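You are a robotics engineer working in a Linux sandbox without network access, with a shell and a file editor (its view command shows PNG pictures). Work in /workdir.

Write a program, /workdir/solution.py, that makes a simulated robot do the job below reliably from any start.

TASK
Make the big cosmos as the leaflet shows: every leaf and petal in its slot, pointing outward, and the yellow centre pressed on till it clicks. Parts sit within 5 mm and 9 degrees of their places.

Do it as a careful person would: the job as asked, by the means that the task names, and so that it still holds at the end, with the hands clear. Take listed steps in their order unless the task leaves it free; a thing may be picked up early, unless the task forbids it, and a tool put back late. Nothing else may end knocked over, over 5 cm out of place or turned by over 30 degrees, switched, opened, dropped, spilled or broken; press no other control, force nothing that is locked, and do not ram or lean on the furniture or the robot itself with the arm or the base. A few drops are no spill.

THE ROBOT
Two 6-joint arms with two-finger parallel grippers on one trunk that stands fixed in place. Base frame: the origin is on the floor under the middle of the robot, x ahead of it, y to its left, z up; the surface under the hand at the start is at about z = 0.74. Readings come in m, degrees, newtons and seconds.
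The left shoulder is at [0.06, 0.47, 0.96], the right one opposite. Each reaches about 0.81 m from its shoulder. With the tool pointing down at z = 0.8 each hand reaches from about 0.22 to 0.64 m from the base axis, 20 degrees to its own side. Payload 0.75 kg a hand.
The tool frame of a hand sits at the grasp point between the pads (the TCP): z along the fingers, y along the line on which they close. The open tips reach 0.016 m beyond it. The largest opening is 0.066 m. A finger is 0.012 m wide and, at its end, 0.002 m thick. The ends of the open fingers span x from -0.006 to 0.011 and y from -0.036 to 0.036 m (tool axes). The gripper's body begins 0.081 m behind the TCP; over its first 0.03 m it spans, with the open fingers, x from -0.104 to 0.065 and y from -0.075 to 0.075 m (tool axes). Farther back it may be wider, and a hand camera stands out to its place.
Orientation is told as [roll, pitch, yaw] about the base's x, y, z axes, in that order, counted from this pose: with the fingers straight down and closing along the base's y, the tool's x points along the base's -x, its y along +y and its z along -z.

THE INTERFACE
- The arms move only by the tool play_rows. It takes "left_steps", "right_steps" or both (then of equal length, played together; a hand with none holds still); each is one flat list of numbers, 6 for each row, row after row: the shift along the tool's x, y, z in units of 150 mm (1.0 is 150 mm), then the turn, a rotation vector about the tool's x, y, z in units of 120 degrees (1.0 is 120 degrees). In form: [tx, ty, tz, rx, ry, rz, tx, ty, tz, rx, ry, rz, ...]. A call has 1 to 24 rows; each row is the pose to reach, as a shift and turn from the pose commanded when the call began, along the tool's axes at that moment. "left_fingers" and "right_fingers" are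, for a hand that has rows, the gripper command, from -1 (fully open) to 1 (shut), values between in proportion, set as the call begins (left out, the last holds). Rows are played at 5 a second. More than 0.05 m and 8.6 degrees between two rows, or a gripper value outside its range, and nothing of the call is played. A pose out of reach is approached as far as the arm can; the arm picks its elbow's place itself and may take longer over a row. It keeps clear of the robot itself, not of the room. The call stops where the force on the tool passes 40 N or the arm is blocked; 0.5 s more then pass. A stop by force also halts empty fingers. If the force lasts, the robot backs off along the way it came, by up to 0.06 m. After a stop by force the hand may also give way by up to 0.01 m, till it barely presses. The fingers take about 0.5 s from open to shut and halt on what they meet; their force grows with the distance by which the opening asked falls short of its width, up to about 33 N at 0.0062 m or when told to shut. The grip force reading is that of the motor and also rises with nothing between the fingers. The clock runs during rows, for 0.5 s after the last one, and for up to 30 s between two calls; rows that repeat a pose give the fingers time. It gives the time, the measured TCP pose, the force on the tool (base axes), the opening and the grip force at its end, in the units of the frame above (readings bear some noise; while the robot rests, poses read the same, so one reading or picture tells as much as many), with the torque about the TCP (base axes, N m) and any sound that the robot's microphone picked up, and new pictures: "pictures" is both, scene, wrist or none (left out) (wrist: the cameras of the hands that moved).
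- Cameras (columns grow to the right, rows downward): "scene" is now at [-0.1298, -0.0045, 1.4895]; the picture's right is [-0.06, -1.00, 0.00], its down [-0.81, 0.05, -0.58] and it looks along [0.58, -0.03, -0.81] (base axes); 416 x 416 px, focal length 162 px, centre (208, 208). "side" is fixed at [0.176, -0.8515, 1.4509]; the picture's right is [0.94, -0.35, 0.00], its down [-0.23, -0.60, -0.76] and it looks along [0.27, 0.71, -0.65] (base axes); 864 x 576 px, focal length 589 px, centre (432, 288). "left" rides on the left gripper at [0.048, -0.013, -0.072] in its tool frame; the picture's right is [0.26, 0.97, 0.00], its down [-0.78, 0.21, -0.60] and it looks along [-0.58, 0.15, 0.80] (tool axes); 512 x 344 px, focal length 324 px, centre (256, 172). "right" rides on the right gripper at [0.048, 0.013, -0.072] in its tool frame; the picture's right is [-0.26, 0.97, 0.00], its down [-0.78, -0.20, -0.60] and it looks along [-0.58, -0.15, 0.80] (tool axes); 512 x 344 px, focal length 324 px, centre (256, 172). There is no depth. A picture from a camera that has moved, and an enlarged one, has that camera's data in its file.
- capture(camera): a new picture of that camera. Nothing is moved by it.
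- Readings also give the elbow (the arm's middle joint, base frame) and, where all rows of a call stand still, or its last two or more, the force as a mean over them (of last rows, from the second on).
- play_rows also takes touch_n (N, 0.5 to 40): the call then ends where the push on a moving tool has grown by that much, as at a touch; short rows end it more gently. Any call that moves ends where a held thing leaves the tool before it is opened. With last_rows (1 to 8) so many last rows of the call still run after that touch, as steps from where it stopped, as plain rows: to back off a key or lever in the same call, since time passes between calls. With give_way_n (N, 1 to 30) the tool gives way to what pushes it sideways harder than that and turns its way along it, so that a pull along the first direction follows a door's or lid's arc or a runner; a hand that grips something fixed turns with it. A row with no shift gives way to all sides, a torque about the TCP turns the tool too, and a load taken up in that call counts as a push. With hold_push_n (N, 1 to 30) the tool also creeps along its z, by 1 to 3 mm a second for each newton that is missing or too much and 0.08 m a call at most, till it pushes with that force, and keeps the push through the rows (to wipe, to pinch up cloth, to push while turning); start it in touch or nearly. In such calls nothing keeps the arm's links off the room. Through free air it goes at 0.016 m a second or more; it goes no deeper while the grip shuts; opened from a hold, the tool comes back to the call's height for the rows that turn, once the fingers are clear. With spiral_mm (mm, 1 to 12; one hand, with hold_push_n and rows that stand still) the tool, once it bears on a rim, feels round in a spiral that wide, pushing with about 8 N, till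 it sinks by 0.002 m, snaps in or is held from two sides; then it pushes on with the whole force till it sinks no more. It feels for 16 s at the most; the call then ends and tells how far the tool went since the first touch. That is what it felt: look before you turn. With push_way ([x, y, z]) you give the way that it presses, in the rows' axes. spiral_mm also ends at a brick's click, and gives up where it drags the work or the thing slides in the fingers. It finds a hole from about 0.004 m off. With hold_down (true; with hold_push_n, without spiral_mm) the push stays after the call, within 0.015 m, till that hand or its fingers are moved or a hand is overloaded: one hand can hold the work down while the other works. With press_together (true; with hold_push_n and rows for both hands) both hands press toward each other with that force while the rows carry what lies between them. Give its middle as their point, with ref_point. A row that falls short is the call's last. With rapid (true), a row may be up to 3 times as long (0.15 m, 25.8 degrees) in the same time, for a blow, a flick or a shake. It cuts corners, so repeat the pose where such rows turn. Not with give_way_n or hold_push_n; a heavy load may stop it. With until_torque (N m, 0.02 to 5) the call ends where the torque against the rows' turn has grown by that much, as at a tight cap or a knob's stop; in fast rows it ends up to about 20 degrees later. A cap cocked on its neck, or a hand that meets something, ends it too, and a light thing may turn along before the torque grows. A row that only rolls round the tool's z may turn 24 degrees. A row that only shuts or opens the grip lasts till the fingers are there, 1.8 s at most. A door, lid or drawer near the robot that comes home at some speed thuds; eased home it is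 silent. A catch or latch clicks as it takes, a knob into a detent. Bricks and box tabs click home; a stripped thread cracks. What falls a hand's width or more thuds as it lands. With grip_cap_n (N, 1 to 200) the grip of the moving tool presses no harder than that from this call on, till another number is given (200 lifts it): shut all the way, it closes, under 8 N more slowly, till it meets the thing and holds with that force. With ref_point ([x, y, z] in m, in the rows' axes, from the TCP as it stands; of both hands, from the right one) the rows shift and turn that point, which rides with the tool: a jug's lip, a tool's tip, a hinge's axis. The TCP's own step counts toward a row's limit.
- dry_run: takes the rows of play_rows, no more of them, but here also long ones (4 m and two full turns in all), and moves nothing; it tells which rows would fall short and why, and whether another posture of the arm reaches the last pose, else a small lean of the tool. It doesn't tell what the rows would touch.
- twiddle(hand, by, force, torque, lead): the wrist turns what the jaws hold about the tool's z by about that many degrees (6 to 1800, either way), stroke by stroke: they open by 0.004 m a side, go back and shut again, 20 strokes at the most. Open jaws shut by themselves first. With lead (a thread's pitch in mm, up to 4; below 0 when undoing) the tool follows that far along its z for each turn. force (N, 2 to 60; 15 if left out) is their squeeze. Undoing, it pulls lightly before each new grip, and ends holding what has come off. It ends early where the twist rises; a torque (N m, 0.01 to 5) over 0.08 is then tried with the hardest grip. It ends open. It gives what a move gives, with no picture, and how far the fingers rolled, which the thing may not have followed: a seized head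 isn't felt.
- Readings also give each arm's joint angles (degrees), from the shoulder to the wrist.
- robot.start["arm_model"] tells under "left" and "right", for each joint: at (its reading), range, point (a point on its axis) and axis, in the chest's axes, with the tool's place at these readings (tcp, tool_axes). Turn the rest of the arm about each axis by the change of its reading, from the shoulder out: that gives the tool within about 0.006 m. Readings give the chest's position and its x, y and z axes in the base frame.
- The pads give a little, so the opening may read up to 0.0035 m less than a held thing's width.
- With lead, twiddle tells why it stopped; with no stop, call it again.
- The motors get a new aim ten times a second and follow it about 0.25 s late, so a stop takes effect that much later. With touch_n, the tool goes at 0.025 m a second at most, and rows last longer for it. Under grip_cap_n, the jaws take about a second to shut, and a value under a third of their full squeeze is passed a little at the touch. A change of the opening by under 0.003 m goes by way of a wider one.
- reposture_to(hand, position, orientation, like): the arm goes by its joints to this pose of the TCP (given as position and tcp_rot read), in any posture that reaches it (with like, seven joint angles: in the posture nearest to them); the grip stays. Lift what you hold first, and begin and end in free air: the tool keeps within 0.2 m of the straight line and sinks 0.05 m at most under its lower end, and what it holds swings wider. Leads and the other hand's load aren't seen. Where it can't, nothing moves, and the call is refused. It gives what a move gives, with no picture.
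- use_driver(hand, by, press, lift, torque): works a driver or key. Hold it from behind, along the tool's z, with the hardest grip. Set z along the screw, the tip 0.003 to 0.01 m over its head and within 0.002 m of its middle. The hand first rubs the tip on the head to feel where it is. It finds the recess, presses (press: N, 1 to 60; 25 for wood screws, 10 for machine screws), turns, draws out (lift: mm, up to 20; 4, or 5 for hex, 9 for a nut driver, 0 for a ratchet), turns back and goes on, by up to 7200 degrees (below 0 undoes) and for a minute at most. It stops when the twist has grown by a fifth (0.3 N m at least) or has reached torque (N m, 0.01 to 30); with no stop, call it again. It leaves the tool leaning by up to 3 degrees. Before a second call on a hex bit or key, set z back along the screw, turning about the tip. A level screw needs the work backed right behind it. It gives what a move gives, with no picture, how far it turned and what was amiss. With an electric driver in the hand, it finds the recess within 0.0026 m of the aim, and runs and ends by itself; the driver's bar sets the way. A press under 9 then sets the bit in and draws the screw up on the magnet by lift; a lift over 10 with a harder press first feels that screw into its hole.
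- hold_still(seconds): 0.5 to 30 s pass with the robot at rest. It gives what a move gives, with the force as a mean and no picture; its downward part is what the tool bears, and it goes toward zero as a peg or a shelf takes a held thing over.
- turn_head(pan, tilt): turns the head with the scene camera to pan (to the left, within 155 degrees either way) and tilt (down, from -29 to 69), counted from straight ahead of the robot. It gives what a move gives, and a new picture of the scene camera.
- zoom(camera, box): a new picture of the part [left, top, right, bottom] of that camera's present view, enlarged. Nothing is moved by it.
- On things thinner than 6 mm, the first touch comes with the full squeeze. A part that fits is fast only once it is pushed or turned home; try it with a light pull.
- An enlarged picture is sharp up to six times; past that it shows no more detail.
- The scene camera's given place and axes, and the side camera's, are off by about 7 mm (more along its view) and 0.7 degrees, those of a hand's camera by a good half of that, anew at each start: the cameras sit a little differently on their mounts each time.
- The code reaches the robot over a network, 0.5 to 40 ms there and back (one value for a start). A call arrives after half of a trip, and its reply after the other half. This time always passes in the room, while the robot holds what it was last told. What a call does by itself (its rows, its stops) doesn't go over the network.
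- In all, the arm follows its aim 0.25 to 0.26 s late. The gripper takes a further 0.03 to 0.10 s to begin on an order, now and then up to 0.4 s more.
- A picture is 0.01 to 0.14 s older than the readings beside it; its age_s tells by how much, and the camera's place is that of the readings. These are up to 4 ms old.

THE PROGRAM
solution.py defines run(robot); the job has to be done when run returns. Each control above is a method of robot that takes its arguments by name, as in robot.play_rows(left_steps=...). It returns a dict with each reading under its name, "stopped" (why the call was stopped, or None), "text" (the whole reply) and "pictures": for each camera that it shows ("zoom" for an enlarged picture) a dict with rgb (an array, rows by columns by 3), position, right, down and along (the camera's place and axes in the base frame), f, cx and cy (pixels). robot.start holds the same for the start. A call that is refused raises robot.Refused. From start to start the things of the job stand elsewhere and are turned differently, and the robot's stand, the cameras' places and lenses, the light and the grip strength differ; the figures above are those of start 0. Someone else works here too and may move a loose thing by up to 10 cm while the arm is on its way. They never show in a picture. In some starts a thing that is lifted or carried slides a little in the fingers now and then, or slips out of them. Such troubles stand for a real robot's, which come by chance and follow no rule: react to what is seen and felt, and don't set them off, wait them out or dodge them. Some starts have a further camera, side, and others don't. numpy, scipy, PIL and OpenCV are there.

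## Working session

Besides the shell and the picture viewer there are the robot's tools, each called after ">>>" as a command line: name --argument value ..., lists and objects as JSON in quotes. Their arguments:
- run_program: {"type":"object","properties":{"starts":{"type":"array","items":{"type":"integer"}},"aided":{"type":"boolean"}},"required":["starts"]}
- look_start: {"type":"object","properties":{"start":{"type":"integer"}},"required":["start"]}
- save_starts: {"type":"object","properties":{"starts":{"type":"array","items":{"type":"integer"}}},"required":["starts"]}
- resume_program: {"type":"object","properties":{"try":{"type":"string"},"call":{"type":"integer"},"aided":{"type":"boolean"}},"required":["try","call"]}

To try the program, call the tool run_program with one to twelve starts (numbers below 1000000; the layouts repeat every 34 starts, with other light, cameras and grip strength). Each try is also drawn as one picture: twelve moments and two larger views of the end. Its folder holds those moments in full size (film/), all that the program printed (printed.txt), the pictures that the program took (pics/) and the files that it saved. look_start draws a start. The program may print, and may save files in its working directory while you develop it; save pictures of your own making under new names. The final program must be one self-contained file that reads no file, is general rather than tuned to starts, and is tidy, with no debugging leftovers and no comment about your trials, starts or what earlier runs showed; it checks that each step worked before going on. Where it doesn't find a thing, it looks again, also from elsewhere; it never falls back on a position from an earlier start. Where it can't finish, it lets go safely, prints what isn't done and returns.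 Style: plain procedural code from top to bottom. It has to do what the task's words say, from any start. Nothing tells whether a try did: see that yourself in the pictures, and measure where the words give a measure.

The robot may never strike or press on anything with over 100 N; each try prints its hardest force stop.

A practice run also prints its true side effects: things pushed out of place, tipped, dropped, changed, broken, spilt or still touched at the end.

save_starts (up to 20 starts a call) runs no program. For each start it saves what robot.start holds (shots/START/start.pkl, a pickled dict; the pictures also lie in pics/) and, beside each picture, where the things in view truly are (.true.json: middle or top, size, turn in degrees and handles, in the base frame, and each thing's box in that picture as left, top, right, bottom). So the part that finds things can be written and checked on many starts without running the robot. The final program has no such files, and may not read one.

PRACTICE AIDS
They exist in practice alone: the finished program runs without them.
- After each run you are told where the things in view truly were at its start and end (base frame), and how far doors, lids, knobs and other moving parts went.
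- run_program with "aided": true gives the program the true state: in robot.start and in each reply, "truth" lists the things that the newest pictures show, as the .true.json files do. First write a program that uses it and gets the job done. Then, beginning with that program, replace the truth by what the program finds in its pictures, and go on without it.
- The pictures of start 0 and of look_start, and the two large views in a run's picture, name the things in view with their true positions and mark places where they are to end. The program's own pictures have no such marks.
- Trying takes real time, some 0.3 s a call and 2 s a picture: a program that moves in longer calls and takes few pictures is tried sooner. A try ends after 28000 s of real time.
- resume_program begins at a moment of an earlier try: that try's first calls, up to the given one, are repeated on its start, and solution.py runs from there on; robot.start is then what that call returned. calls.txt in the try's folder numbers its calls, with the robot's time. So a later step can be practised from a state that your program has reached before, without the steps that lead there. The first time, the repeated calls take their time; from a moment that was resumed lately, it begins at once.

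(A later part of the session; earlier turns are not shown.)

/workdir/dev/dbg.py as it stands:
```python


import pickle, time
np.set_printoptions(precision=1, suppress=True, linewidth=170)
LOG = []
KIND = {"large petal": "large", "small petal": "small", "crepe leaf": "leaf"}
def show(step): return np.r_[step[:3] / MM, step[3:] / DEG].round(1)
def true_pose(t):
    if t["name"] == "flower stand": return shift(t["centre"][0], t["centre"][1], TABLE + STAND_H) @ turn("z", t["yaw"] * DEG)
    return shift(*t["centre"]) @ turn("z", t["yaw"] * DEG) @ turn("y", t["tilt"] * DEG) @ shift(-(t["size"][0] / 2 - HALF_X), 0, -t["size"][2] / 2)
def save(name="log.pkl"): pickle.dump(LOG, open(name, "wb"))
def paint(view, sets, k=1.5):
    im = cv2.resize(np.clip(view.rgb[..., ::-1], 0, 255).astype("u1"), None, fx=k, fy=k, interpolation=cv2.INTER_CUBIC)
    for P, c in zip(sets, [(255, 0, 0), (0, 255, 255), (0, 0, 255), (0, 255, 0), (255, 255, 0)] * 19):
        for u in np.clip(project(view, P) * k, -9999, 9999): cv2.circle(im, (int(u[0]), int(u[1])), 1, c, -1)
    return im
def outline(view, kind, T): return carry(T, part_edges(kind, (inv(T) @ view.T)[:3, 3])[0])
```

```bash
cd /workdir; ls; wc -l src/*.py; cat mk.sh; cat src/a_geom.py src/b_model.py
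```

```text
__pycache__
dev
mk.sh
pics
runs
shots
solution.py
src
start0
tmp
tools
  118 src/a_geom.py
  144 src/b_model.py
  336 src/c_vision.py
  133 src/d_motion.py
  131 src/e_world.py
  371 src/f_plan.py
  283 src/g_act.py
   56 src/h_run.py
 1572 total
#!/bin/bash
# usage: mk.sh experiment.py : builds solution.py from src + debug helpers + experiment
cd /workdir; cat src/*.py dev/dbg.py "$@" > solution.py; python -m py_compile solution.py
from types import SimpleNamespace as Record

import cv2
import numpy as np
from scipy import ndimage
from scipy.spatial.transform import Rotation

MM = 0.001
DEG = np.pi / 180
TABLE = 0.74
UP = np.array([0.0, 0.0, 1.0])
DOWN = np.diag([-1.0, 1.0, -1.0, 1.0])
RANDOM = np.random.default_rng(0)


class Trouble(Exception):
    """A step did not go as planned."""


# ---------------------------------------------------------------- poses (4 x 4, stackable)

def shift(x=0.0, y=0.0, z=0.0):
    x, y, z = np.broadcast_arrays(x, y, z)
    T = np.tile(np.eye(4), x.shape + (1, 1))
    T[..., :3, 3] = np.stack([x, y, z], -1)
    return T


def turn(axis, angle):
    i, j = {"x": (1, 2), "y": (2, 0), "z": (0, 1)}[axis]
    T = np.tile(np.eye(4), np.shape(angle) + (1, 1))
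    T[..., i, i] = T[..., j, j] = np.cos(angle)
    T[..., j, i], T[..., i, j] = np.sin(angle), -np.sin(angle)
    return T


def inv(T):
    return np.linalg.inv(T)


def carry(T, points):
    """Points (n x 3) as the pose or poses T carry them."""
    return points @ np.swapaxes(T[..., :3, :3], -1, -2) + T[..., None, :3, 3]


def nudged(T, step):
    """T shifted by step[:3] and turned about its own origin by step[3:], in the outer axes."""
    step = np.asarray(step, float)
    out = np.broadcast_to(T, np.broadcast_shapes(T.shape, step.shape[:-1] + (4, 4))).copy()
    out[..., :3, 3] += step[..., :3]
    if step.shape[-1] == 6:
        out[..., :3, :3] = Rotation.from_rotvec(step[..., 3:]).as_matrix() @ out[..., :3, :3]
    return out


def raised(T, distance):
    return nudged(T, [0, 0, distance])


def drawn_back(T, distance):
    return T @ shift(0, 0, -distance)


def gap(A, B):
    """The step that nudges A onto B."""
    return np.r_[B[:3, 3] - A[:3, 3], Rotation.from_matrix(B[:3, :3] @ A[:3, :3].T).as_rotvec()]


def norm(v):
    return np.linalg.norm(v, axis=-1)


def grid(*axes):
    return [a.ravel() for a in np.meshgrid(*axes, indexing="ij")]


def heading(T):
    """Direction of a part's blade on the table, taken from its crosswise axis."""
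    return np.arctan2(-T[..., 0, 1], T[..., 1, 1])


# ---------------------------------------------------------------- arm kinematics

UPPER, BEND, FORE, WRIST = np.hypot(0.0595, 0.3), np.arctan2(0.0595, 0.3), 0.3, 0.1998
JOINT_LOW = np.array([-170, -95, 16, -120, 13, -167]) * DEG
JOINT_HIGH = np.array([170, 69, 170, 120, 119, 167]) * DEG


def wrist_of(arm, T):
    return T[..., :3, 3] - WRIST * T[..., :3, 2] - arm.shoulder


def arm_frame(wrist):
    """The first three joint angles for a wrist place, and the forearm's axes."""
    elbow = np.arccos(np.clip((norm(wrist) ** 2 - UPPER ** 2 - FORE ** 2) / (2 * UPPER * FORE), -1, 1))
    waist = np.arctan2(wrist[..., 1], wrist[..., 0])
    lift = (np.arctan2(norm(wrist[..., :2]), wrist[..., 2]) - BEND
            - np.arctan2(FORE * np.sin(elbow), UPPER + FORE * np.cos(elbow)))
    return [waist, lift, elbow + BEND], turn("z", waist) @ turn("y", lift + elbow + BEND)


def joints_for(arm, T):
    first, forearm = arm_frame(wrist_of(arm, T))
    M = np.swapaxes(forearm, -1, -2) @ T
    return np.stack(first + [np.arctan2(M[..., 1, 2], M[..., 0, 2]), np.arccos(np.clip(M[..., 2, 2], -1, 1)),
                             np.arctan2(M[..., 2, 1], -M[..., 2, 0])], -1)


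def tool_at(arm, wrist, last):
    """The tool's pose for a wrist place and the last three joint angles."""
    T = arm_frame(wrist)[1] @ turn("z", last[..., 0]) @ turn("y", last[..., 1]) @ turn("z", last[..., 2])
    T[..., :3, 3] = arm.shoulder + wrist + WRIST * T[..., :3, 2]
    return T


def reachable(arm, T):
    q = joints_for(arm, T)
    return ((q > JOINT_LOW) & (q < JOINT_HIGH)).all(-1)


# ---------------------------------------------------------------- shapes

def box(xs, ys, zs):
    """All points with these coordinates, which are given in mm."""
    return np.c_[tuple(grid(xs, ys, zs))] * MM


def arc(radius, z, angles):
    c, s = np.cos(angles), np.sin(angles)
    return np.c_[radius * c, radius * s, z + 0 * c], np.c_[-s, c, 0 * c]


def rings(*profile, count=36):
    """Points round the z axis for each (radius, z) in mm."""
    return np.vstack([arc(radius * MM, z * MM, np.arange(count) * 2 * np.pi / count)[0] for radius, z in profile])


def mirrored(points):
    return np.vstack([points, points * [1, -1, 1]])


# A leaf or petal has its origin under its tab, z along the tab and x toward the blade.
HALF_X, HALF_Y, CHAMFER, TAB, COLLAR = 2.9 * MM, 5.9 * MM, 3 * MM, 16 * MM, 29.9 * MM
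RIMS = {  # one half of each blade's rim, in mm
    "large": [(3.1, 6.4, 28.3), (9.1, 8.4, 30.3), (16.2, 12.1, 32.6), (24.5, 17.4, 35.5), (34.8, 24.1, 38.9),
              (42.2, 28.5, 41.3), (50.2, 31.8, 43.6), (56.8, 32.4, 45.2), (62.5, 31.1, 46.1), (71.5, 24.3, 46.3),
              (82.6, 17, 46.5), (83.1, 12.7, 45), (82.6, 8.5, 43.4), (87.8, 0, 44.6)],
    "small": [(3.6, 6.5, 29.7), (6.6, 7.4, 32.3), (12.2, 10.2, 36.9), (16.3, 12.6, 40.1), (20.9, 15.4, 43.6),
              (25, 17.6, 46.6), (29.3, 19.3, 49.4), (33.6, 19.8, 51.9), (37.3, 18.9, 53.6), (45.1, 13.3, 55.1),
              (48.5, 10.7, 55.5), (48.8, 8, 54.4), (48.5, 5.3, 53.5), (51.6, 0, 54.2)],
    "leaf": [(2.2, 6.4, 30.8), (8.5, 12.2, 34.4), (16.9, 16.9, 38.7), (25.8, 19.7, 42.9), (32.9, 20.4, 45.7),
             (39.2, 20, 47.9), (45.4, 18.6, 49.7), (52.3, 16, 51.2), (60.8, 11.7, 52.3), (69, 6.2, 52.5),
             (76.7, 0, 52.5)]}
RIMS = {kind: np.array(rim) * MM for kind, rim in RIMS.items()}
LYING = {"large": 27 * DEG, "small": 47 * DEG, "leaf": 34 * DEG, "centre": 0.0}  # tilt when resting on the table
HEAD = shift(0, 0, COLLAR)

# The yellow centre has its origin in the middle of its flat underside.
CENTRE_R = 18.5 * MM
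DOME = rings((18.5, 0), (18.5, 10.5), (17, 13.5), (13.5, 16), (8, 18), (2, 18.7))

PIECES = {kind: [box((-2.9, 2.9), (-5.9, 5.9), heights) for heights in ((0, 16), (16, 30))]
          + [mirrored(rim[k:k + 2]) for k in range(len(rim) - 1)] for kind, rim in RIMS.items()}
PIECES["centre"] = [DOME]
BODY = {kind: np.vstack([PIECES[kind][0], mirrored(rim), rim * [1, 0, 1]]) for kind, rim in RIMS.items()}
BODY["centre"] = rings((18.5, 0), (17, 14), count=12)

# The stand has its origin in the middle of the green disc's top.
DISC_R, DISC_H, BOSS_R, BOSS_H, PEG_R, PEG_H = 54 * MM, 14 * MM, 8 * MM, 17 * MM, 4 * MM, 29 * MM
BASE_R, BASE_TOP, STAND_H, RACK_H = 75 * MM, -95 * MM, 123 * MM, 20 * MM
BASE, STEM, DISC = rings((75, -123), (75, -95)), rings((8, -95), (8, 29)), rings((54, 0), (54, -14), (10, -30))
SLOT_X, SLOT_Y, DEPTH = 3.3 * MM, 6.3 * MM, 14 * MM
SLOTS = {"leaf": turn("z", np.array([-20, -160]) * DEG) @ shift(66 * MM, 0, BASE_TOP),  # in the leaflet's order
         "large": turn("z", np.arange(0, 360, 45) * DEG) @ shift(45 * MM),
         "small": turn("z", np.arange(18, 360, 72) * DEG) @ shift(25 * MM),
         "centre": shift(0, 0, [BOSS_H + DEPTH])}
SEATS = {kind: slots @ shift(0, 0, -DEPTH) for kind, slots in SLOTS.items()}

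# The hand, in the tool frame. A finger's y counts from its inner face.
PAD = np.array([3.4, 0, 17]) * MM  # between the fingertips
FINGER = np.vstack([box((-1.5, 8.5), (0, 2.5), (17.4,)), box((-24, 22), (6, 28), (-45,)),
                    box((-24, 22), (8, 36), (-62,))])
FINGERTIP = np.vstack([box((-1.5, 8.5), (0, 2.5), (17,)), box((-5, 10.5), (1, 7), (7,)),
                       box((-9, 13), (2, 12), (-5,)), box((-14, 1, 16), (3, 18), (-20,))])
HAND = np.vstack([box((-20, 0, 22), (-38, -15, 15, 38), (-40,)), box((-20, 27), np.linspace(-75, 75, 7), (-68,)),
                  box((-20, 27), (-75, 75), (-100,)), box((-114, -88, -62, -40), (-22, 0, 22), (-90,)),
                  box((-114,), (-22, 0, 22), (-135,)), box((48, 68), (-26, 0, 26), (-68,)),
                  box((68,), (-26, 0, 26), (-94,)), rings((42, -150), (42, -220), count=8)])


def segments(pieces):
    """Sample points and their tangents along straight pieces (from, to, count)."""
    points, tangents = [], []
    for a, b, count in pieces:
        a, b = np.array(a), np.array(b)
        points.append(a + np.outer((np.arange(count) + 0.5) / count * 0.9 + 0.05, b - a))
        tangents.append(np.tile((b - a) / norm(b - a), (count, 1)))
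    return np.vstack(points), np.vstack(tangents)


def finger_edges(opening):
    corners = np.array([(7.96, 0.24, 17.38), (-1.23, 0.1, 17.13), (-12.17, 3.08, -14),
                        (8.58, 2.48, 16.59), (14.88, 15.42, -14)]) * MM + [0, opening / 2, 0]
    return segments([(c[i], c[j], count) for c in (corners, corners * [1, -1, 1])
                     for i, j, count in ((0, 1, 4), (1, 2, 12), (3, 4, 10))])


def silhouette(points, eye):
    """The outline of a convex body from the place eye."""
    rays = (points - eye) @ np.linalg.svd(eye[None])[2].T
    outline = points[cv2.convexHull((rays[:, 1:] / rays[:, :1]).astype("f4"), returnPoints=False)[:, 0]]
    return segments([(a, b, 1 + int(norm(b - a) / 0.004)) for a, b in zip(outline, np.roll(outline, 1, 0))])


def part_edges(kind, eye, with_tab=True):
    """The edges of a part that show from the place eye."""
    if kind == "centre":
        return silhouette(DOME, eye)
    corners = [(HALF_X, HALF_Y), (-HALF_X, HALF_Y), (-HALF_X, -HALF_Y), (HALF_X, -HALF_Y)]
    facing = [eye[1] > HALF_Y, eye[0] < -HALF_X, eye[1] < -HALF_Y, eye[0] > HALF_X]
    pieces = []
    for i, (c, d) in enumerate(zip(corners, corners[1:] + corners[:1])):
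        if facing[i] != facing[i - 1]:
            pieces.append(((*c, TAB + MM), (*c, COLLAR - MM), 6))
            if with_tab:
                pieces.append(((*c, CHAMFER + MM), (*c, TAB - MM), 6))
        if facing[i]:
            pieces.append(((*c, TAB), (*d, TAB), 5))
            if with_tab:
                pieces.append(((*c, CHAMFER), (*d, CHAMFER), 5))
        elif i != 3:
            pieces.append(((*c, COLLAR), (*d, COLLAR), 4))
    for rim in (RIMS[kind], RIMS[kind] * [1, -1, 1]):
        pieces += [(a, b, 3) for a, b in zip(rim, rim[1:])]
    return segments(pieces)


def blade_points(kind, across, wider=0.0):
    rim = RIMS[kind][1:-1] + [0, wider, 0]
    return np.vstack([rim * [1, share, 1] for share in across])


INSIDE = {kind: blade_points(kind, (-0.8, -0.3, 0.3, 0.8)) for kind in RIMS}
AROUND = {kind: np.vstack([blade_points(kind, (1, -1), 5 * MM), rim[-1] + box((5,), (-8, 0, 8), (0,))])
          for kind, rim in RIMS.items()}
INSIDE["centre"], AROUND["centre"] = rings((6, 9), (15, 9), count=12), rings((27, 9), count=24)
MIDDLE = {kind: points.mean(0) for kind, points in INSIDE.items()}


def slot_edges(slots):
    points, tangents = segments(
        [((s * SLOT_X, -4.5 * MM, 0), (s * SLOT_X, 4.5 * MM, 0), 5) for s in (1, -1)]
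        + [((-2 * MM, s * SLOT_Y, 0), (2 * MM, s * SLOT_Y, 0), 3) for s in (1, -1)])
    return carry(slots, points).reshape(-1, 3), (tangents @ np.swapaxes(slots[:, :3, :3], 1, 2)).reshape(-1, 3)


def pieces_at(kind, T):
    return [carry(T, piece) for piece in PIECES[kind]]


def seated_pieces(stand, filled):
    return [piece for kind in SEATS for seat in SEATS[kind][filled[kind]] for piece in pieces_at(kind, stand @ seat)]
```

```bash
cd /workdir; cat src/c_vision.py src/d_motion.py
```

```text
# ---------------------------------------------------------------- pictures

def soft(x):
    return 0.5 + 0.5 * np.tanh(x)


def tint_of(rgb):
    """A camera's colour cast, from a picture that shows mostly the grey table."""
    pixels = np.log(rgb[::3, ::3].reshape(-1, 3) + 6.0)
    pixels, tint = pixels[pixels.mean(1) > 4.1], np.zeros(3)
    for spread in (0.35, 0.15, 0.08):
        tint = np.median(pixels[np.ptp(pixels - tint, axis=1) < spread], axis=0)
    return tint - tint.mean()


def make_view(picture, tint, mend=np.eye(4)):
    """A picture with its camera's pose, and its colours as logarithms relative to the grey table."""
    u, _, v = np.linalg.svd(np.c_[picture["right"], picture["down"], picture["along"]])
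    T = shift(*picture["position"])
    T[:3, :3] = u @ v
    rgb = cv2.GaussianBlur(picture["rgb"].astype("f4"), (0, 0), 0.7)
    log = (np.log(rgb + 6) - tint).astype("f4")
    light = log.mean(2)
    table = np.median(np.r_[light[(np.ptp(log, axis=2) < 0.08) & (light > 4.1)], np.full(300, 5.0)])
    return Record(T=T @ mend, f=picture["f"], centre=np.array([picture["cx"], picture["cy"]]), rgb=rgb,
                  red=log[..., 0] - log[..., 1], blue=log[..., 2] - log[..., 1], light=light - np.float32(table),
                  clear=np.ones_like(light), colours={}, masked={}, tool=None)


def project(view, points):
    q = (points - view.T[:3, 3]) @ view.T[:3, :3]
    return q[..., :2] / np.maximum(q[..., 2:], 0.01) * view.f + view.centre


def cast(view, pixels, z):
    """Where the rays of these pixels meet the height z."""
    rays = np.c_[(pixels - view.centre) / view.f, np.ones(len(pixels))] @ view.T[:3, :3].T
    return view.T[:3, 3] + rays * ((z - view.T[2, 3]) / np.minimum(rays[:, 2], -0.05))[:, None]


def sample(image, pixels, outside=0.0):
    flat = (pixels.reshape(-1, 2) - 0.5).astype("f4")
    count = len(flat)
    flat = np.vstack([flat, np.zeros((-count % 1024 + 1024, 2), "f4")]).reshape(-1, 1024, 2)
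    out = cv2.remap(image, flat, None, cv2.INTER_LINEAR, borderMode=cv2.BORDER_CONSTANT, borderValue=(outside,) * 3)
    return out.reshape(-1, *image.shape[2:])[:count].reshape(pixels.shape[:-1] + image.shape[2:])


def blot(view, image, pieces, margin):
    """A copy of the image with these convex pieces blacked out, and a margin (pixels) round them."""
    image = image.copy()
    for piece in pieces:
        hull = cv2.convexHull(np.clip(project(view, piece), -9000, 9000).astype("i4"))
        cv2.fillConvexPoly(image, hull, 0)
        cv2.polylines(image, [hull], True, 0, 2 * margin + 1)
    return image


def hide(view, pieces, margin=1):
    """The view with all that these pieces cover marked as telling nothing."""
    return Record(**{**vars(view), "clear": blot(view, view.clear, pieces, margin), "masked": {}})


def in_sight(view, points):
    return sample(view.clear, project(view, points)) > 0.7


def wide_blur(image):
    small = cv2.resize(image.astype("f4"), None, fx=1 / 8, fy=1 / 8, interpolation=cv2.INTER_AREA)
    return cv2.resize(cv2.GaussianBlur(small, (0, 0), 4), image.shape[::-1])


def colour(view, name):
    """How well each pixel fits a material, from 0 to 1."""
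    if name not in view.colours:
        red, blue, light = view.red, view.blue, view.light
        if name == "large":
            fit = soft((red - 0.19) / 0.04) * soft((blue - 0.1 * red + 0.07) / 0.05) * soft((light + 1.5) / 0.2)
        elif name == "leaf":
            fit = soft((-red - 0.14) / 0.05) * soft((-blue - 0.2) / 0.08)
        elif name == "disc":
            fit = soft((0.13 - abs(red + 0.2)) / 0.03) * soft((-blue - 0.25) / 0.06) * soft((light + 0.85) / 0.1)
        elif name == "stem":
            fit = colour(view, "leaf") * soft((-light - 0.75) / 0.15)
        elif name == "wood":
            fit = soft((red - 0.12) / 0.04) * soft((-blue - 0.2) / 0.05) * soft((blue + 1.0) / 0.1)
        elif name == "centre":
            fit = soft((red - 0.14) / 0.05) * soft((0.55 - red) / 0.05) * soft((-blue - 0.95) / 0.15)
        elif name == "pale":
            fit = soft((0.11 - abs(red)) / 0.03) * soft((-blue - 0.17) / 0.05) * soft((blue + 0.75) / 0.1)
        elif name == "grey":
            fit = soft((0.1 - abs(red)) / 0.03) * soft((0.11 - abs(blue)) / 0.03) * soft((light + 1.0) / 0.1)
        elif name == "cream":
            fit = soft((red - blue - 0.1) / 0.02) * soft((0.26 - red + blue) / 0.02) * soft((light + 0.8) / 0.1)
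        elif name == "light":
            fit = np.clip(light, -1.5, 0)
        else:
            ground = np.zeros_like(light)
            for _ in range(2):
                table = colour(view, "grey") * (light < ground + 0.2)
                ground = wide_blur(table * light) / (wide_blur(table) + 0.02)
            fit = soft((light - ground - 0.17) / 0.06) * soft((0.12 - abs(red)) / 0.03) * soft((blue + 0.6) / 0.1)
        view.colours[name] = fit.astype("f4")
    return view.colours[name]


def share(view, name, poses, points):
    """For each pose, the share of these points that shows a material. Hidden points count for little."""
    if name not in view.masked:
        view.masked[name] = np.dstack([colour(view, name) * view.clear, view.clear])
    fit, seen = np.moveaxis(sample(view.masked[name], project(view, carry(poses, points))).mean(-2), -1, 0)
    return fit / (0.25 + 0.75 * seen)


# ---------------------------------------------------------------- fitting a shape to a picture

def spread_of(mm, degrees):
    return np.r_[np.broadcast_to(mm, 3) * MM, np.broadcast_to(degrees, 3) * DEG]


def polish(score, T, spread, rounds=7, count=160):
    """Climb score(poses) from the pose T by ever smaller random steps."""
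    for k in range(rounds):
        steps = RANDOM.normal(size=(count, 6)) * spread * 0.72 ** k
        steps[0] = 0
        poses = nudged(T, steps)
        scores = score(poses)
        T = poses[scores.argmax()]
    return T, float(scores.max())


def find_edges(view, points, tangents, reach):
    """For each point, the strongest edge across its tangent within reach (pixels)."""
    def change(values):
        step = values[:, 8:] - values[:, :-8]
        return np.nan_to_num(norm(step - 0.7 * step.mean(-1, keepdims=True)))

    at = project(view, points)
    along = project(view, points + 1e-4 * tangents) - at
    normal = along[:, ::-1] * [1, -1] / (norm(along)[:, None] + 1e-12)
    steps = np.arange(-4 * np.ceil(reach) - 12, 4 * np.ceil(reach) + 13) / 4
    across = at[:, None] + normal[:, None] * steps[:, None]
    profile = sample(view.rgb, across, np.nan)
    strength, steps, rows = change(np.log(profile + 8)), steps[4:-4], np.arange(len(at))
    peak = (strength[:, 5:-5] >= strength[:, 6:-4]) & (strength[:, 5:-5] >= strength[:, 4:-6])
    peak &= sample(view.clear, across[:, 9:-9]) > 0.7
    best = (peak * np.sqrt(strength[:, 5:-5]) * np.exp(-0.5 * (steps[5:-5] / reach) ** 2)).argmax(1) + 5
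    near = best[:, None] + np.arange(-5, 6)
    slope = change(profile)[rows[:, None], near]
    weight = np.maximum(slope - 0.75 * slope.max(1, keepdims=True), 0) + 1e-9
    offset = (weight * steps[near]).sum(1) / weight.sum(1)
    found = peak[rows, best - 5] & (strength[rows, best] > 0.035) & np.isfinite(profile).all((1, 2))
    return at + normal * offset[:, None], normal, found


def fit_edges(views, edges, T, spread, reaches):
    """Move the pose T till its edges(eye) lie on edges of the pictures.

    spread tells how far it may move along and about its own axes, reaches how far (mm) each round looks.
    Gives the pose and the share of the edge points in sight that were met.
    """
    prior, met = T, 0.0
    for reach in reaches:
        matches = []
        for view in views:
            points, tangents = edges((inv(T) @ view.T)[:3, 3])
            seen = in_sight(view, carry(T, points))
            if seen.any():
                points, tangents = points[seen], tangents[seen] @ T[:3, :3].T
                pixels = np.clip(reach * MM * view.f / np.median(norm(carry(T, points) - view.T[:3, 3])), 1.5, 60)
                matches.append((view, points, *find_edges(view, carry(T, points), tangents, pixels), pixels / 3))
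        if not matches:
            return T, 0.0
        for _ in range(3):
            tries = T @ nudged(np.eye(4), np.vstack([np.zeros(6), 1e-5 * np.eye(6)]))
            miss = np.hstack([((project(view, carry(tries, points)) - target) * normal).sum(-1) / noise + 1e3 * ~found
                              for view, points, target, normal, found, noise in matches])
            slope = (miss[1:] - miss[0]) / 1e-5
            weight = (miss[0] < 500) / (1 + miss[0] ** 2) ** 1.5
            pull = np.diag(1 / spread ** 2)
            step = np.linalg.solve((slope * weight) @ slope.T + pull,
                                   pull @ gap(np.eye(4), inv(T) @ prior) - (slope * weight) @ miss[0])
            T = T @ nudged(np.eye(4), step)
        met = float((abs(miss[0]) < 1.5).sum() / max(miss.shape[1], 25))
    return T, met


# ---------------------------------------------------------------- finding the parts

STALK = {"large": "large", "small": "pale", "leaf": "stem"}


def part_score(view, kind, poses):
    """How well the colours of the picture fit a part at each of these poses (about 1 at best)."""
    blade = share(view, kind, poses, INSIDE[kind]) - 0.8 * share(view, kind, poses, AROUND[kind])
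    if kind == "centre":
        return blade - share(view, "small", poses, rings((21, 9), count=24))
    collar, beside = box((0,), (-3, 3), (18, 23, 28)), box((0,), (-10, 10), (8, 16, 24))
    stalk = share(view, STALK[kind], poses, collar) - share(view, STALK[kind], poses, beside)
    return 0.75 * blade + 0.25 * stalk + 0.1 * share(view, "wood", poses, collar - [0, 0, 15 * MM])


def on_ground(kind, poses, level=TABLE):
    """The poses raised or lowered till the part touches that level."""
    lowest = carry(poses, BODY[kind])[..., 2].min(-1)
    return shift(0, 0, level - lowest) @ poses


def resting_poses(kind, tumbled):
    """How a part rests: upright in a rack, lying flat or partly on a rack, or after a fall on its back or side."""
    if kind == "centre":
        return shift(0, 0, TABLE + np.array([0, RACK_H]))
    tilts = np.array([4 * DEG, *(LYING[kind] + np.array([0, -13, 12, 0]) * DEG)])
    poses = shift(0, 0, TABLE + np.array([6, 2, 2, 21, 22]) * MM) @ turn("y", tilts)
    fallen = [turn("y", np.pi + 0.65 * LYING[kind]), *(turn("y", 0.3) @ turn("x", np.array([65, -65]) * DEG))]
    return np.concatenate([poses, on_ground(kind, np.array(fallen))]) if tumbled else poses


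def find_parts(view, kind, most, tumbled, near=None, within=np.inf):
    """The poses that fit a part of this kind best, with their scores. What one explains is wiped for the next."""
    view = Record(**{**vars(view), "colours": {**view.colours, kind: colour(view, kind)}, "masked": {}})
    pixels = np.argwhere((colour(view, kind) * view.clear)[::2, ::2] > 0.6)[:, ::-1] * 2 + 0.5
    spins = turn("z", np.arange(0, 360, 360 if kind == "centre" else 15) * DEG)
    middle, poses = shift(*MIDDLE[kind]), []
    for rest in resting_poses(kind, tumbled) @ middle:
        places = np.unique(np.round(cast(view, pixels, rest[2, 3])[:, :2] / 0.008), axis=0) * 0.008
        keep = (places[:, 0] > 0.2) & (places[:, 0] < 0.8) & (abs(places[:, 1]) < 0.72)
        places = places[keep if near is None else norm(places - near[:2]) < within]
        poses.append((shift(places[:, :1], places[:, 1:]) @ spins @ shift(*-rest[:2, 3]) @ rest).reshape(-1, 4, 4))
    poses, found = np.concatenate(poses), []

    def score(T):
        return part_score(view, kind, T @ inv(middle)) - 0.04 * (T[:, 2, 2] < 0.45)

    scores = np.hstack([score(chunk) for chunk in np.array_split(poses, len(poses) // 8000 + 1)])
    while len(found) < most and scores.max(initial=0) > 0.3:
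        distance = norm((poses - poses[scores.argmax()])[:, :3, 3])
        left, tries = np.where(distance < 0.035, scores, -1), []
        while len(tries) < 6 and left.max() > max(0.25, scores.max() - 0.3):
            first = poses[left.argmax()]
            T, fit = polish(score, first, spread_of((3, 3, 1), 0 if kind == "centre" else (3, 3, 7)))
            T, met = fit_part([view], kind, T @ inv(middle), spread_of(2, 3), (2.5, 1.5, 0.8))
            tries.append((T, 0.7 * fit + 0.3 * met))
            left[norm((poses - first)[:, :3, 0]) < 0.4] = -1
        found.append(max(tries, key=lambda t: t[1]))
        view.colours[kind], view.masked = blot(view, colour(view, kind), pieces_at(kind, found[-1][0]), 2), {}
        around = (distance < 0.09) & (scores > 0.25)
        scores[around] = np.minimum(scores[around], score(poses[around]))
        scores[distance < 0.01] = -1
    return sorted(found, key=lambda t: -t[1])


def fit_part(views, kind, T, spread, reaches=(3, 2, 1.2, 0.8, 0.6), with_tab=True):
    def edges(eye):
        points, tangents = part_edges(kind, eye + pivot[:3, 3], with_tab)
        return points - pivot[:3, 3], tangents

    pivot = np.eye(4) if kind == "centre" else HEAD
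    T, met = fit_edges(views, edges, T @ pivot, spread * (np.repeat([1, 0.3], 3) if kind == "centre" else 1), reaches)
    return T @ inv(pivot), met


# ---------------------------------------------------------------- finding the stand

def empty_slots(filled, kinds=("leaf", "large", "small")):
    return np.concatenate([SLOTS[kind][~filled[kind]] for kind in kinds])


def stand_edges(filled, eye):
    toward = np.arctan2(eye[1], eye[0])
    outlines = [slot_edges(empty_slots(filled)), arc(DISC_R, 0, np.arange(0, 360, 6) * DEG),
                arc(BASE_R, BASE_TOP, toward + np.arange(0, 360, 6) * DEG)]
    for radius, low, high in ((BOSS_R, 3 * MM, BOSS_H - 2 * MM), (PEG_R, BOSS_H + 2 * MM, PEG_H - 3 * MM)):
        tangent = np.arccos(min(radius / norm(eye[:2]), 1))
        outlines.append(segments([((radius * np.cos(a), radius * np.sin(a), low),
                                   (radius * np.cos(a), radius * np.sin(a), high), 5)
                                  for a in (toward - tangent, toward + tangent)]))
    points, tangents = (np.vstack(part) for part in zip(*outlines))
    through = points + (eye - points) * (points[:, 2:] / (points[:, 2:] - eye[2]))
    under_disc = (points[:, 2] < -MM) & (norm(through[:, :2]) < DISC_R + 6 * MM)
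    near_rim = (norm(points[:, :2]) > BASE_R - MM) & (points[:, :2] @ eye[:2] > BASE_R ** 2)
    seen = ~under_disc & ~near_rim & ((points[:, 2] < -MM) | (eye[2] > 0.01))
    return points[seen], tangents[seen]


def fit_stand(views, T, filled, spread, reaches):
    views = [hide(view, seated_pieces(T, filled), int(view.f / 150)) for view in views]
    return fit_edges(views, lambda eye: stand_edges(filled, eye), T, spread, reaches)


def disc_score(view, poses):
    return (share(view, "disc", poses, rings((35, 0), (51, 0), (51, -14), count=24))
            - share(view, "disc", poses, rings((63, -7), count=24)))


def stand_score(view, poses, filled):
    """How well the picture fits the disc, its empty slots and the petals in the others."""
    def at(slots, points):
        return carry(slots, points).reshape(-1, 3)

    score = disc_score(view, poses)
    for kind in RIMS:
        empty, seats = SLOTS[kind][~filled[kind]], SEATS[kind][filled[kind]]
        if len(empty):
            score += 0.1 * len(empty) * (share(view, "light", poses, at(empty, box((0,), (-9, 9), (0,))))
                                         - share(view, "light", poses, at(empty, box((0,), (-4, 0, 4), (0,)))))
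        if len(seats):
            score += 0.12 * len(seats) * (share(view, kind, poses, at(seats, INSIDE[kind][::3]))
                                          - share(view, kind, poses, at(seats, AROUND[kind][::3])))
    return score


def track_stand(view, T, filled):
    """The stand's pose and score, looking only near the pose T."""
    return max((polish(lambda poses: stand_score(view, poses, filled), T, spread_of(mm, (1.5, 1.5, 2.5)), 8, 250)
                for mm in (3, 8)), key=lambda t: t[1])


def find_stand(view, filled):
    """The stand's pose and score, looking everywhere."""
    pixels = np.argwhere(colour(view, "disc")[::2, ::2] > 0.6)[:, ::-1] * 2 + 0.5
    places = np.unique(np.round(cast(view, pixels, TABLE + STAND_H)[:, :2] / 0.004), axis=0) * 0.004
    places = places[(places[:, 0] > 0.2) & (places[:, 0] < 0.8)]
    if not len(places):
        return None, 0.0
    poses = shift(*places.T, TABLE + STAND_H)
    rough = disc_score(view, poses) + filled["large"].mean() * share(view, "large", poses, rings((100, 28)))
    x, y, yaw = grid(np.arange(-3, 4) * 3 * MM, np.arange(-3, 4) * 3 * MM, np.arange(0, 360, 3) * DEG)
    poses = poses[rough.argmax()] @ shift(x, y) @ turn("z", yaw)
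    scores, tries = stand_score(view, poses, filled), []
    for _ in range(6):
        tries.append(polish(lambda T: stand_score(view, T, filled), poses[scores.argmax()], spread_of(2, 1.5)))
        scores[np.cos(yaw - yaw[scores.argmax()]) > 0.95] = -9
    return max(tries, key=lambda t: t[1])


# ---------------------------------------------------------------- moving the arms

REACH = 0.601
SAFE_HEIGHT = 0.94
SAG = np.array([0, 0, 0.004, 0, 0, 0])


def reading(arm):
    roll, pitch, yaw = np.array(arm.reply[arm.name + "_tcp_rot"]) * DEG
    told = shift(*arm.reply[arm.name + "_position"]) @ turn("z", yaw) @ turn("y", pitch) @ turn("x", roll) @ DOWN
    return nudged(told, arm.twist)


def opening_of(arm):
    return arm.reply[arm.name + "_opening"]


def make_arm(robot, name):
    """An arm, with its camera's place mended by how the fingers show in its picture."""
    side, picture = 1 if name == "left" else -1, robot.start["pictures"][name]
    arm = Record(robot=robot, name=name, side=side, shoulder=np.array([0.06, 0.47 * side, 0.96]), reply=robot.start,
                 sag=np.zeros(6), twist=np.zeros(6), offset=np.zeros(3), tint=tint_of(picture["rgb"]),
                 kind=None, held=None, stand=None, parked=False)
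    arm.aim = shift(*reading(arm)[:3, 3]) @ DOWN
    view = make_view(picture, arm.tint)
    told = view.T = inv(reading(arm)) @ view.T
    view.rgb = np.clip(view.rgb.mean(2), 35, 110)[..., None].repeat(3, 2)
    tool, _ = fit_edges([view], lambda eye: finger_edges(opening_of(arm)), np.eye(4), spread_of(3, 0.3),
                        (9, 8, 5, 3, 1.5, 1, 0.6, 0.6))
    arm.mend, arm.mount = inv(told) @ inv(tool) @ told, inv(tool) @ told
    return arm


def play(arm, poses, opening=None, **options):
    """Command the tool through these poses. Any stop that was not asked for is trouble."""
    if opening is not None:
        options[arm.name + "_fingers"] = float(np.clip(1 - opening / 0.033, -1, 1))
    arm.parked = False
    for first in range(0, len(poses), 24):
        chunk = poses[first:first + 24]
        rows = [gap(np.eye(4), inv(arm.aim) @ T) / np.repeat([0.15, 120 * DEG], 3) for T in chunk]
        arm.reply = arm.robot.play_rows(**{arm.name + "_steps": np.ravel(rows).tolist()}, **options)
        arm.aim = chunk[-1]
        if arm.reply["stopped"]:
            arm.aim = nudged(reading(arm), arm.sag)
            raise Trouble(f"the {arm.name} arm was stopped: {arm.reply['stopped']}")


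def grip(arm, opening):
    play(arm, [arm.aim] * 2, opening)
    return opening_of(arm)


def line(A, B, stride=0.03):
    step = gap(A, B)
    count = int(max(norm(step[:3]) / stride, norm(step[3:]) / (7 * DEG))) + 1
    return list(nudged(A, np.outer(np.arange(1, count + 1) / count, step)))


def within_reach(arm, T):
    """T, leaned about the fingertips toward the shoulder as far as the arm's length asks for."""
    for _ in range(4):
        wrist = wrist_of(arm, T)
        axis = np.cross(T[:3, 2], wrist / norm(wrist))
        excess = max(norm(wrist) - REACH, 0)
        T = nudged(T @ shift(*PAD), np.r_[0, 0, 0, axis * excess / 0.217 / max(axis @ axis, 0.1)]) @ shift(*-PAD)
    return T


def note_sag(arm, T, gain):
    """Learn that share of how far the tool has come to rest from T. Gives what is missing."""
    missing = gap(reading(arm), T)
    arm.sag = np.clip(arm.sag + gain * missing, -spread_of(30, 10), spread_of(30, 10))
    return missing


def glide(arm, T, gain=0.0, stride=0.03, opening=None):
    """Go straight to T, allowing for the arm's sag."""
    play(arm, line(arm.aim, within_reach(arm, nudged(T, arm.sag)), stride), opening)
    return note_sag(arm, within_reach(arm, T), gain)


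def travel(arm, T, height=SAFE_HEIGHT, opening=None):
    """Go up, across with the hand and its load above that height, and down to T."""
    arm.sag = SAG - arm.twist
    ends = np.stack([arm.aim, within_reach(arm, nudged(T, arm.sag))])
    wrists, q = wrist_of(arm, ends), joints_for(arm, ends)
    share = np.linspace(0, 1, 120)[:, None]
    waist, radius, z = (np.c_[q[:, 0], norm(wrists[:, :2]), wrists[:, 2]].T @ np.c_[1 - share, share].T)
    last = (1 - share) * q[0, 3:] + share * q[1, 3:]

    def poses(waist, radius, z, last):
        radius = np.minimum(radius, np.sqrt(max(REACH, *norm(wrists)) ** 2 - z ** 2))
        return tool_at(arm, np.c_[radius * np.cos(waist), radius * np.sin(waist), z], last)

    points = np.vstack([HAND, box((3,), (-36, 36), (17,))] + ([carry(arm.held, BODY[arm.kind])] if arm.kind else []))
    lowest = carry(poses(waist, radius, z, last), points)[..., 2].min(1)
    high = poses(waist, radius, z + np.maximum(height - lowest, 0), last)
    rows = [arm.aim]
    for leg in (high[:1], high, ends[1:]):
        for pose, following in zip(leg, [*leg[1:], None]):
            step = None if following is None else gap(rows[-1], following)
            if step is None or norm(step[:3]) > 0.04 or norm(step[3:]) > 7.8 * DEG:
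                rows += line(rows[-1], pose, 0.045) if norm(gap(rows[-1], pose)) > 1e-4 else []
    play(arm, rows[1:] + [ends[1]], opening)
    if norm(note_sag(arm, within_reach(arm, T), 1.0)[:3]) > 0.04:
        raise Trouble(f"the {arm.name} arm did not get where it was sent")


def look(arm, point=None, half=None):
    """A view from the hand's camera, enlarged to show that far (half) round a point if one is given."""
    if point is None:
        picture = arm.robot.capture(camera=arm.name)["pictures"][arm.name]
    else:
        lens = arm.robot.start["pictures"][arm.name]
        camera = Record(T=reading(arm) @ arm.mount, f=lens["f"], centre=np.array([lens["cx"], lens["cy"]]))
        size = np.array(lens["rgb"].shape[1::-1]) / 2
        reach = size * np.clip(half * camera.f / norm(point - camera.T[:3, 3]) / size[1], 1 / 6, 1)
        middle = np.clip(project(camera, point), reach, 2 * size - reach)
        picture = arm.robot.zoom(camera=arm.name, box=np.r_[middle - reach, middle + reach].tolist())["pictures"]["zoom"]
    view = make_view(picture, arm.tint, arm.mend)
    view.tool = nudged(view.T @ inv(arm.mount), arm.twist)
    view.T = view.tool @ arm.mount
    fingers = [carry(view.tool, (FINGER + [0, opening_of(arm) / 2, 0]) * [1, side, 1]) for side in (1, -1)]
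    return hide(view, fingers, int(view.f / 130))


def park(arm):
    if not arm.parked:
        travel(arm, shift(*arm.shoulder) @ turn("z", 40 * DEG * arm.side) @ shift(0.3, 0, 0.03) @ DOWN)
        arm.parked = True
```

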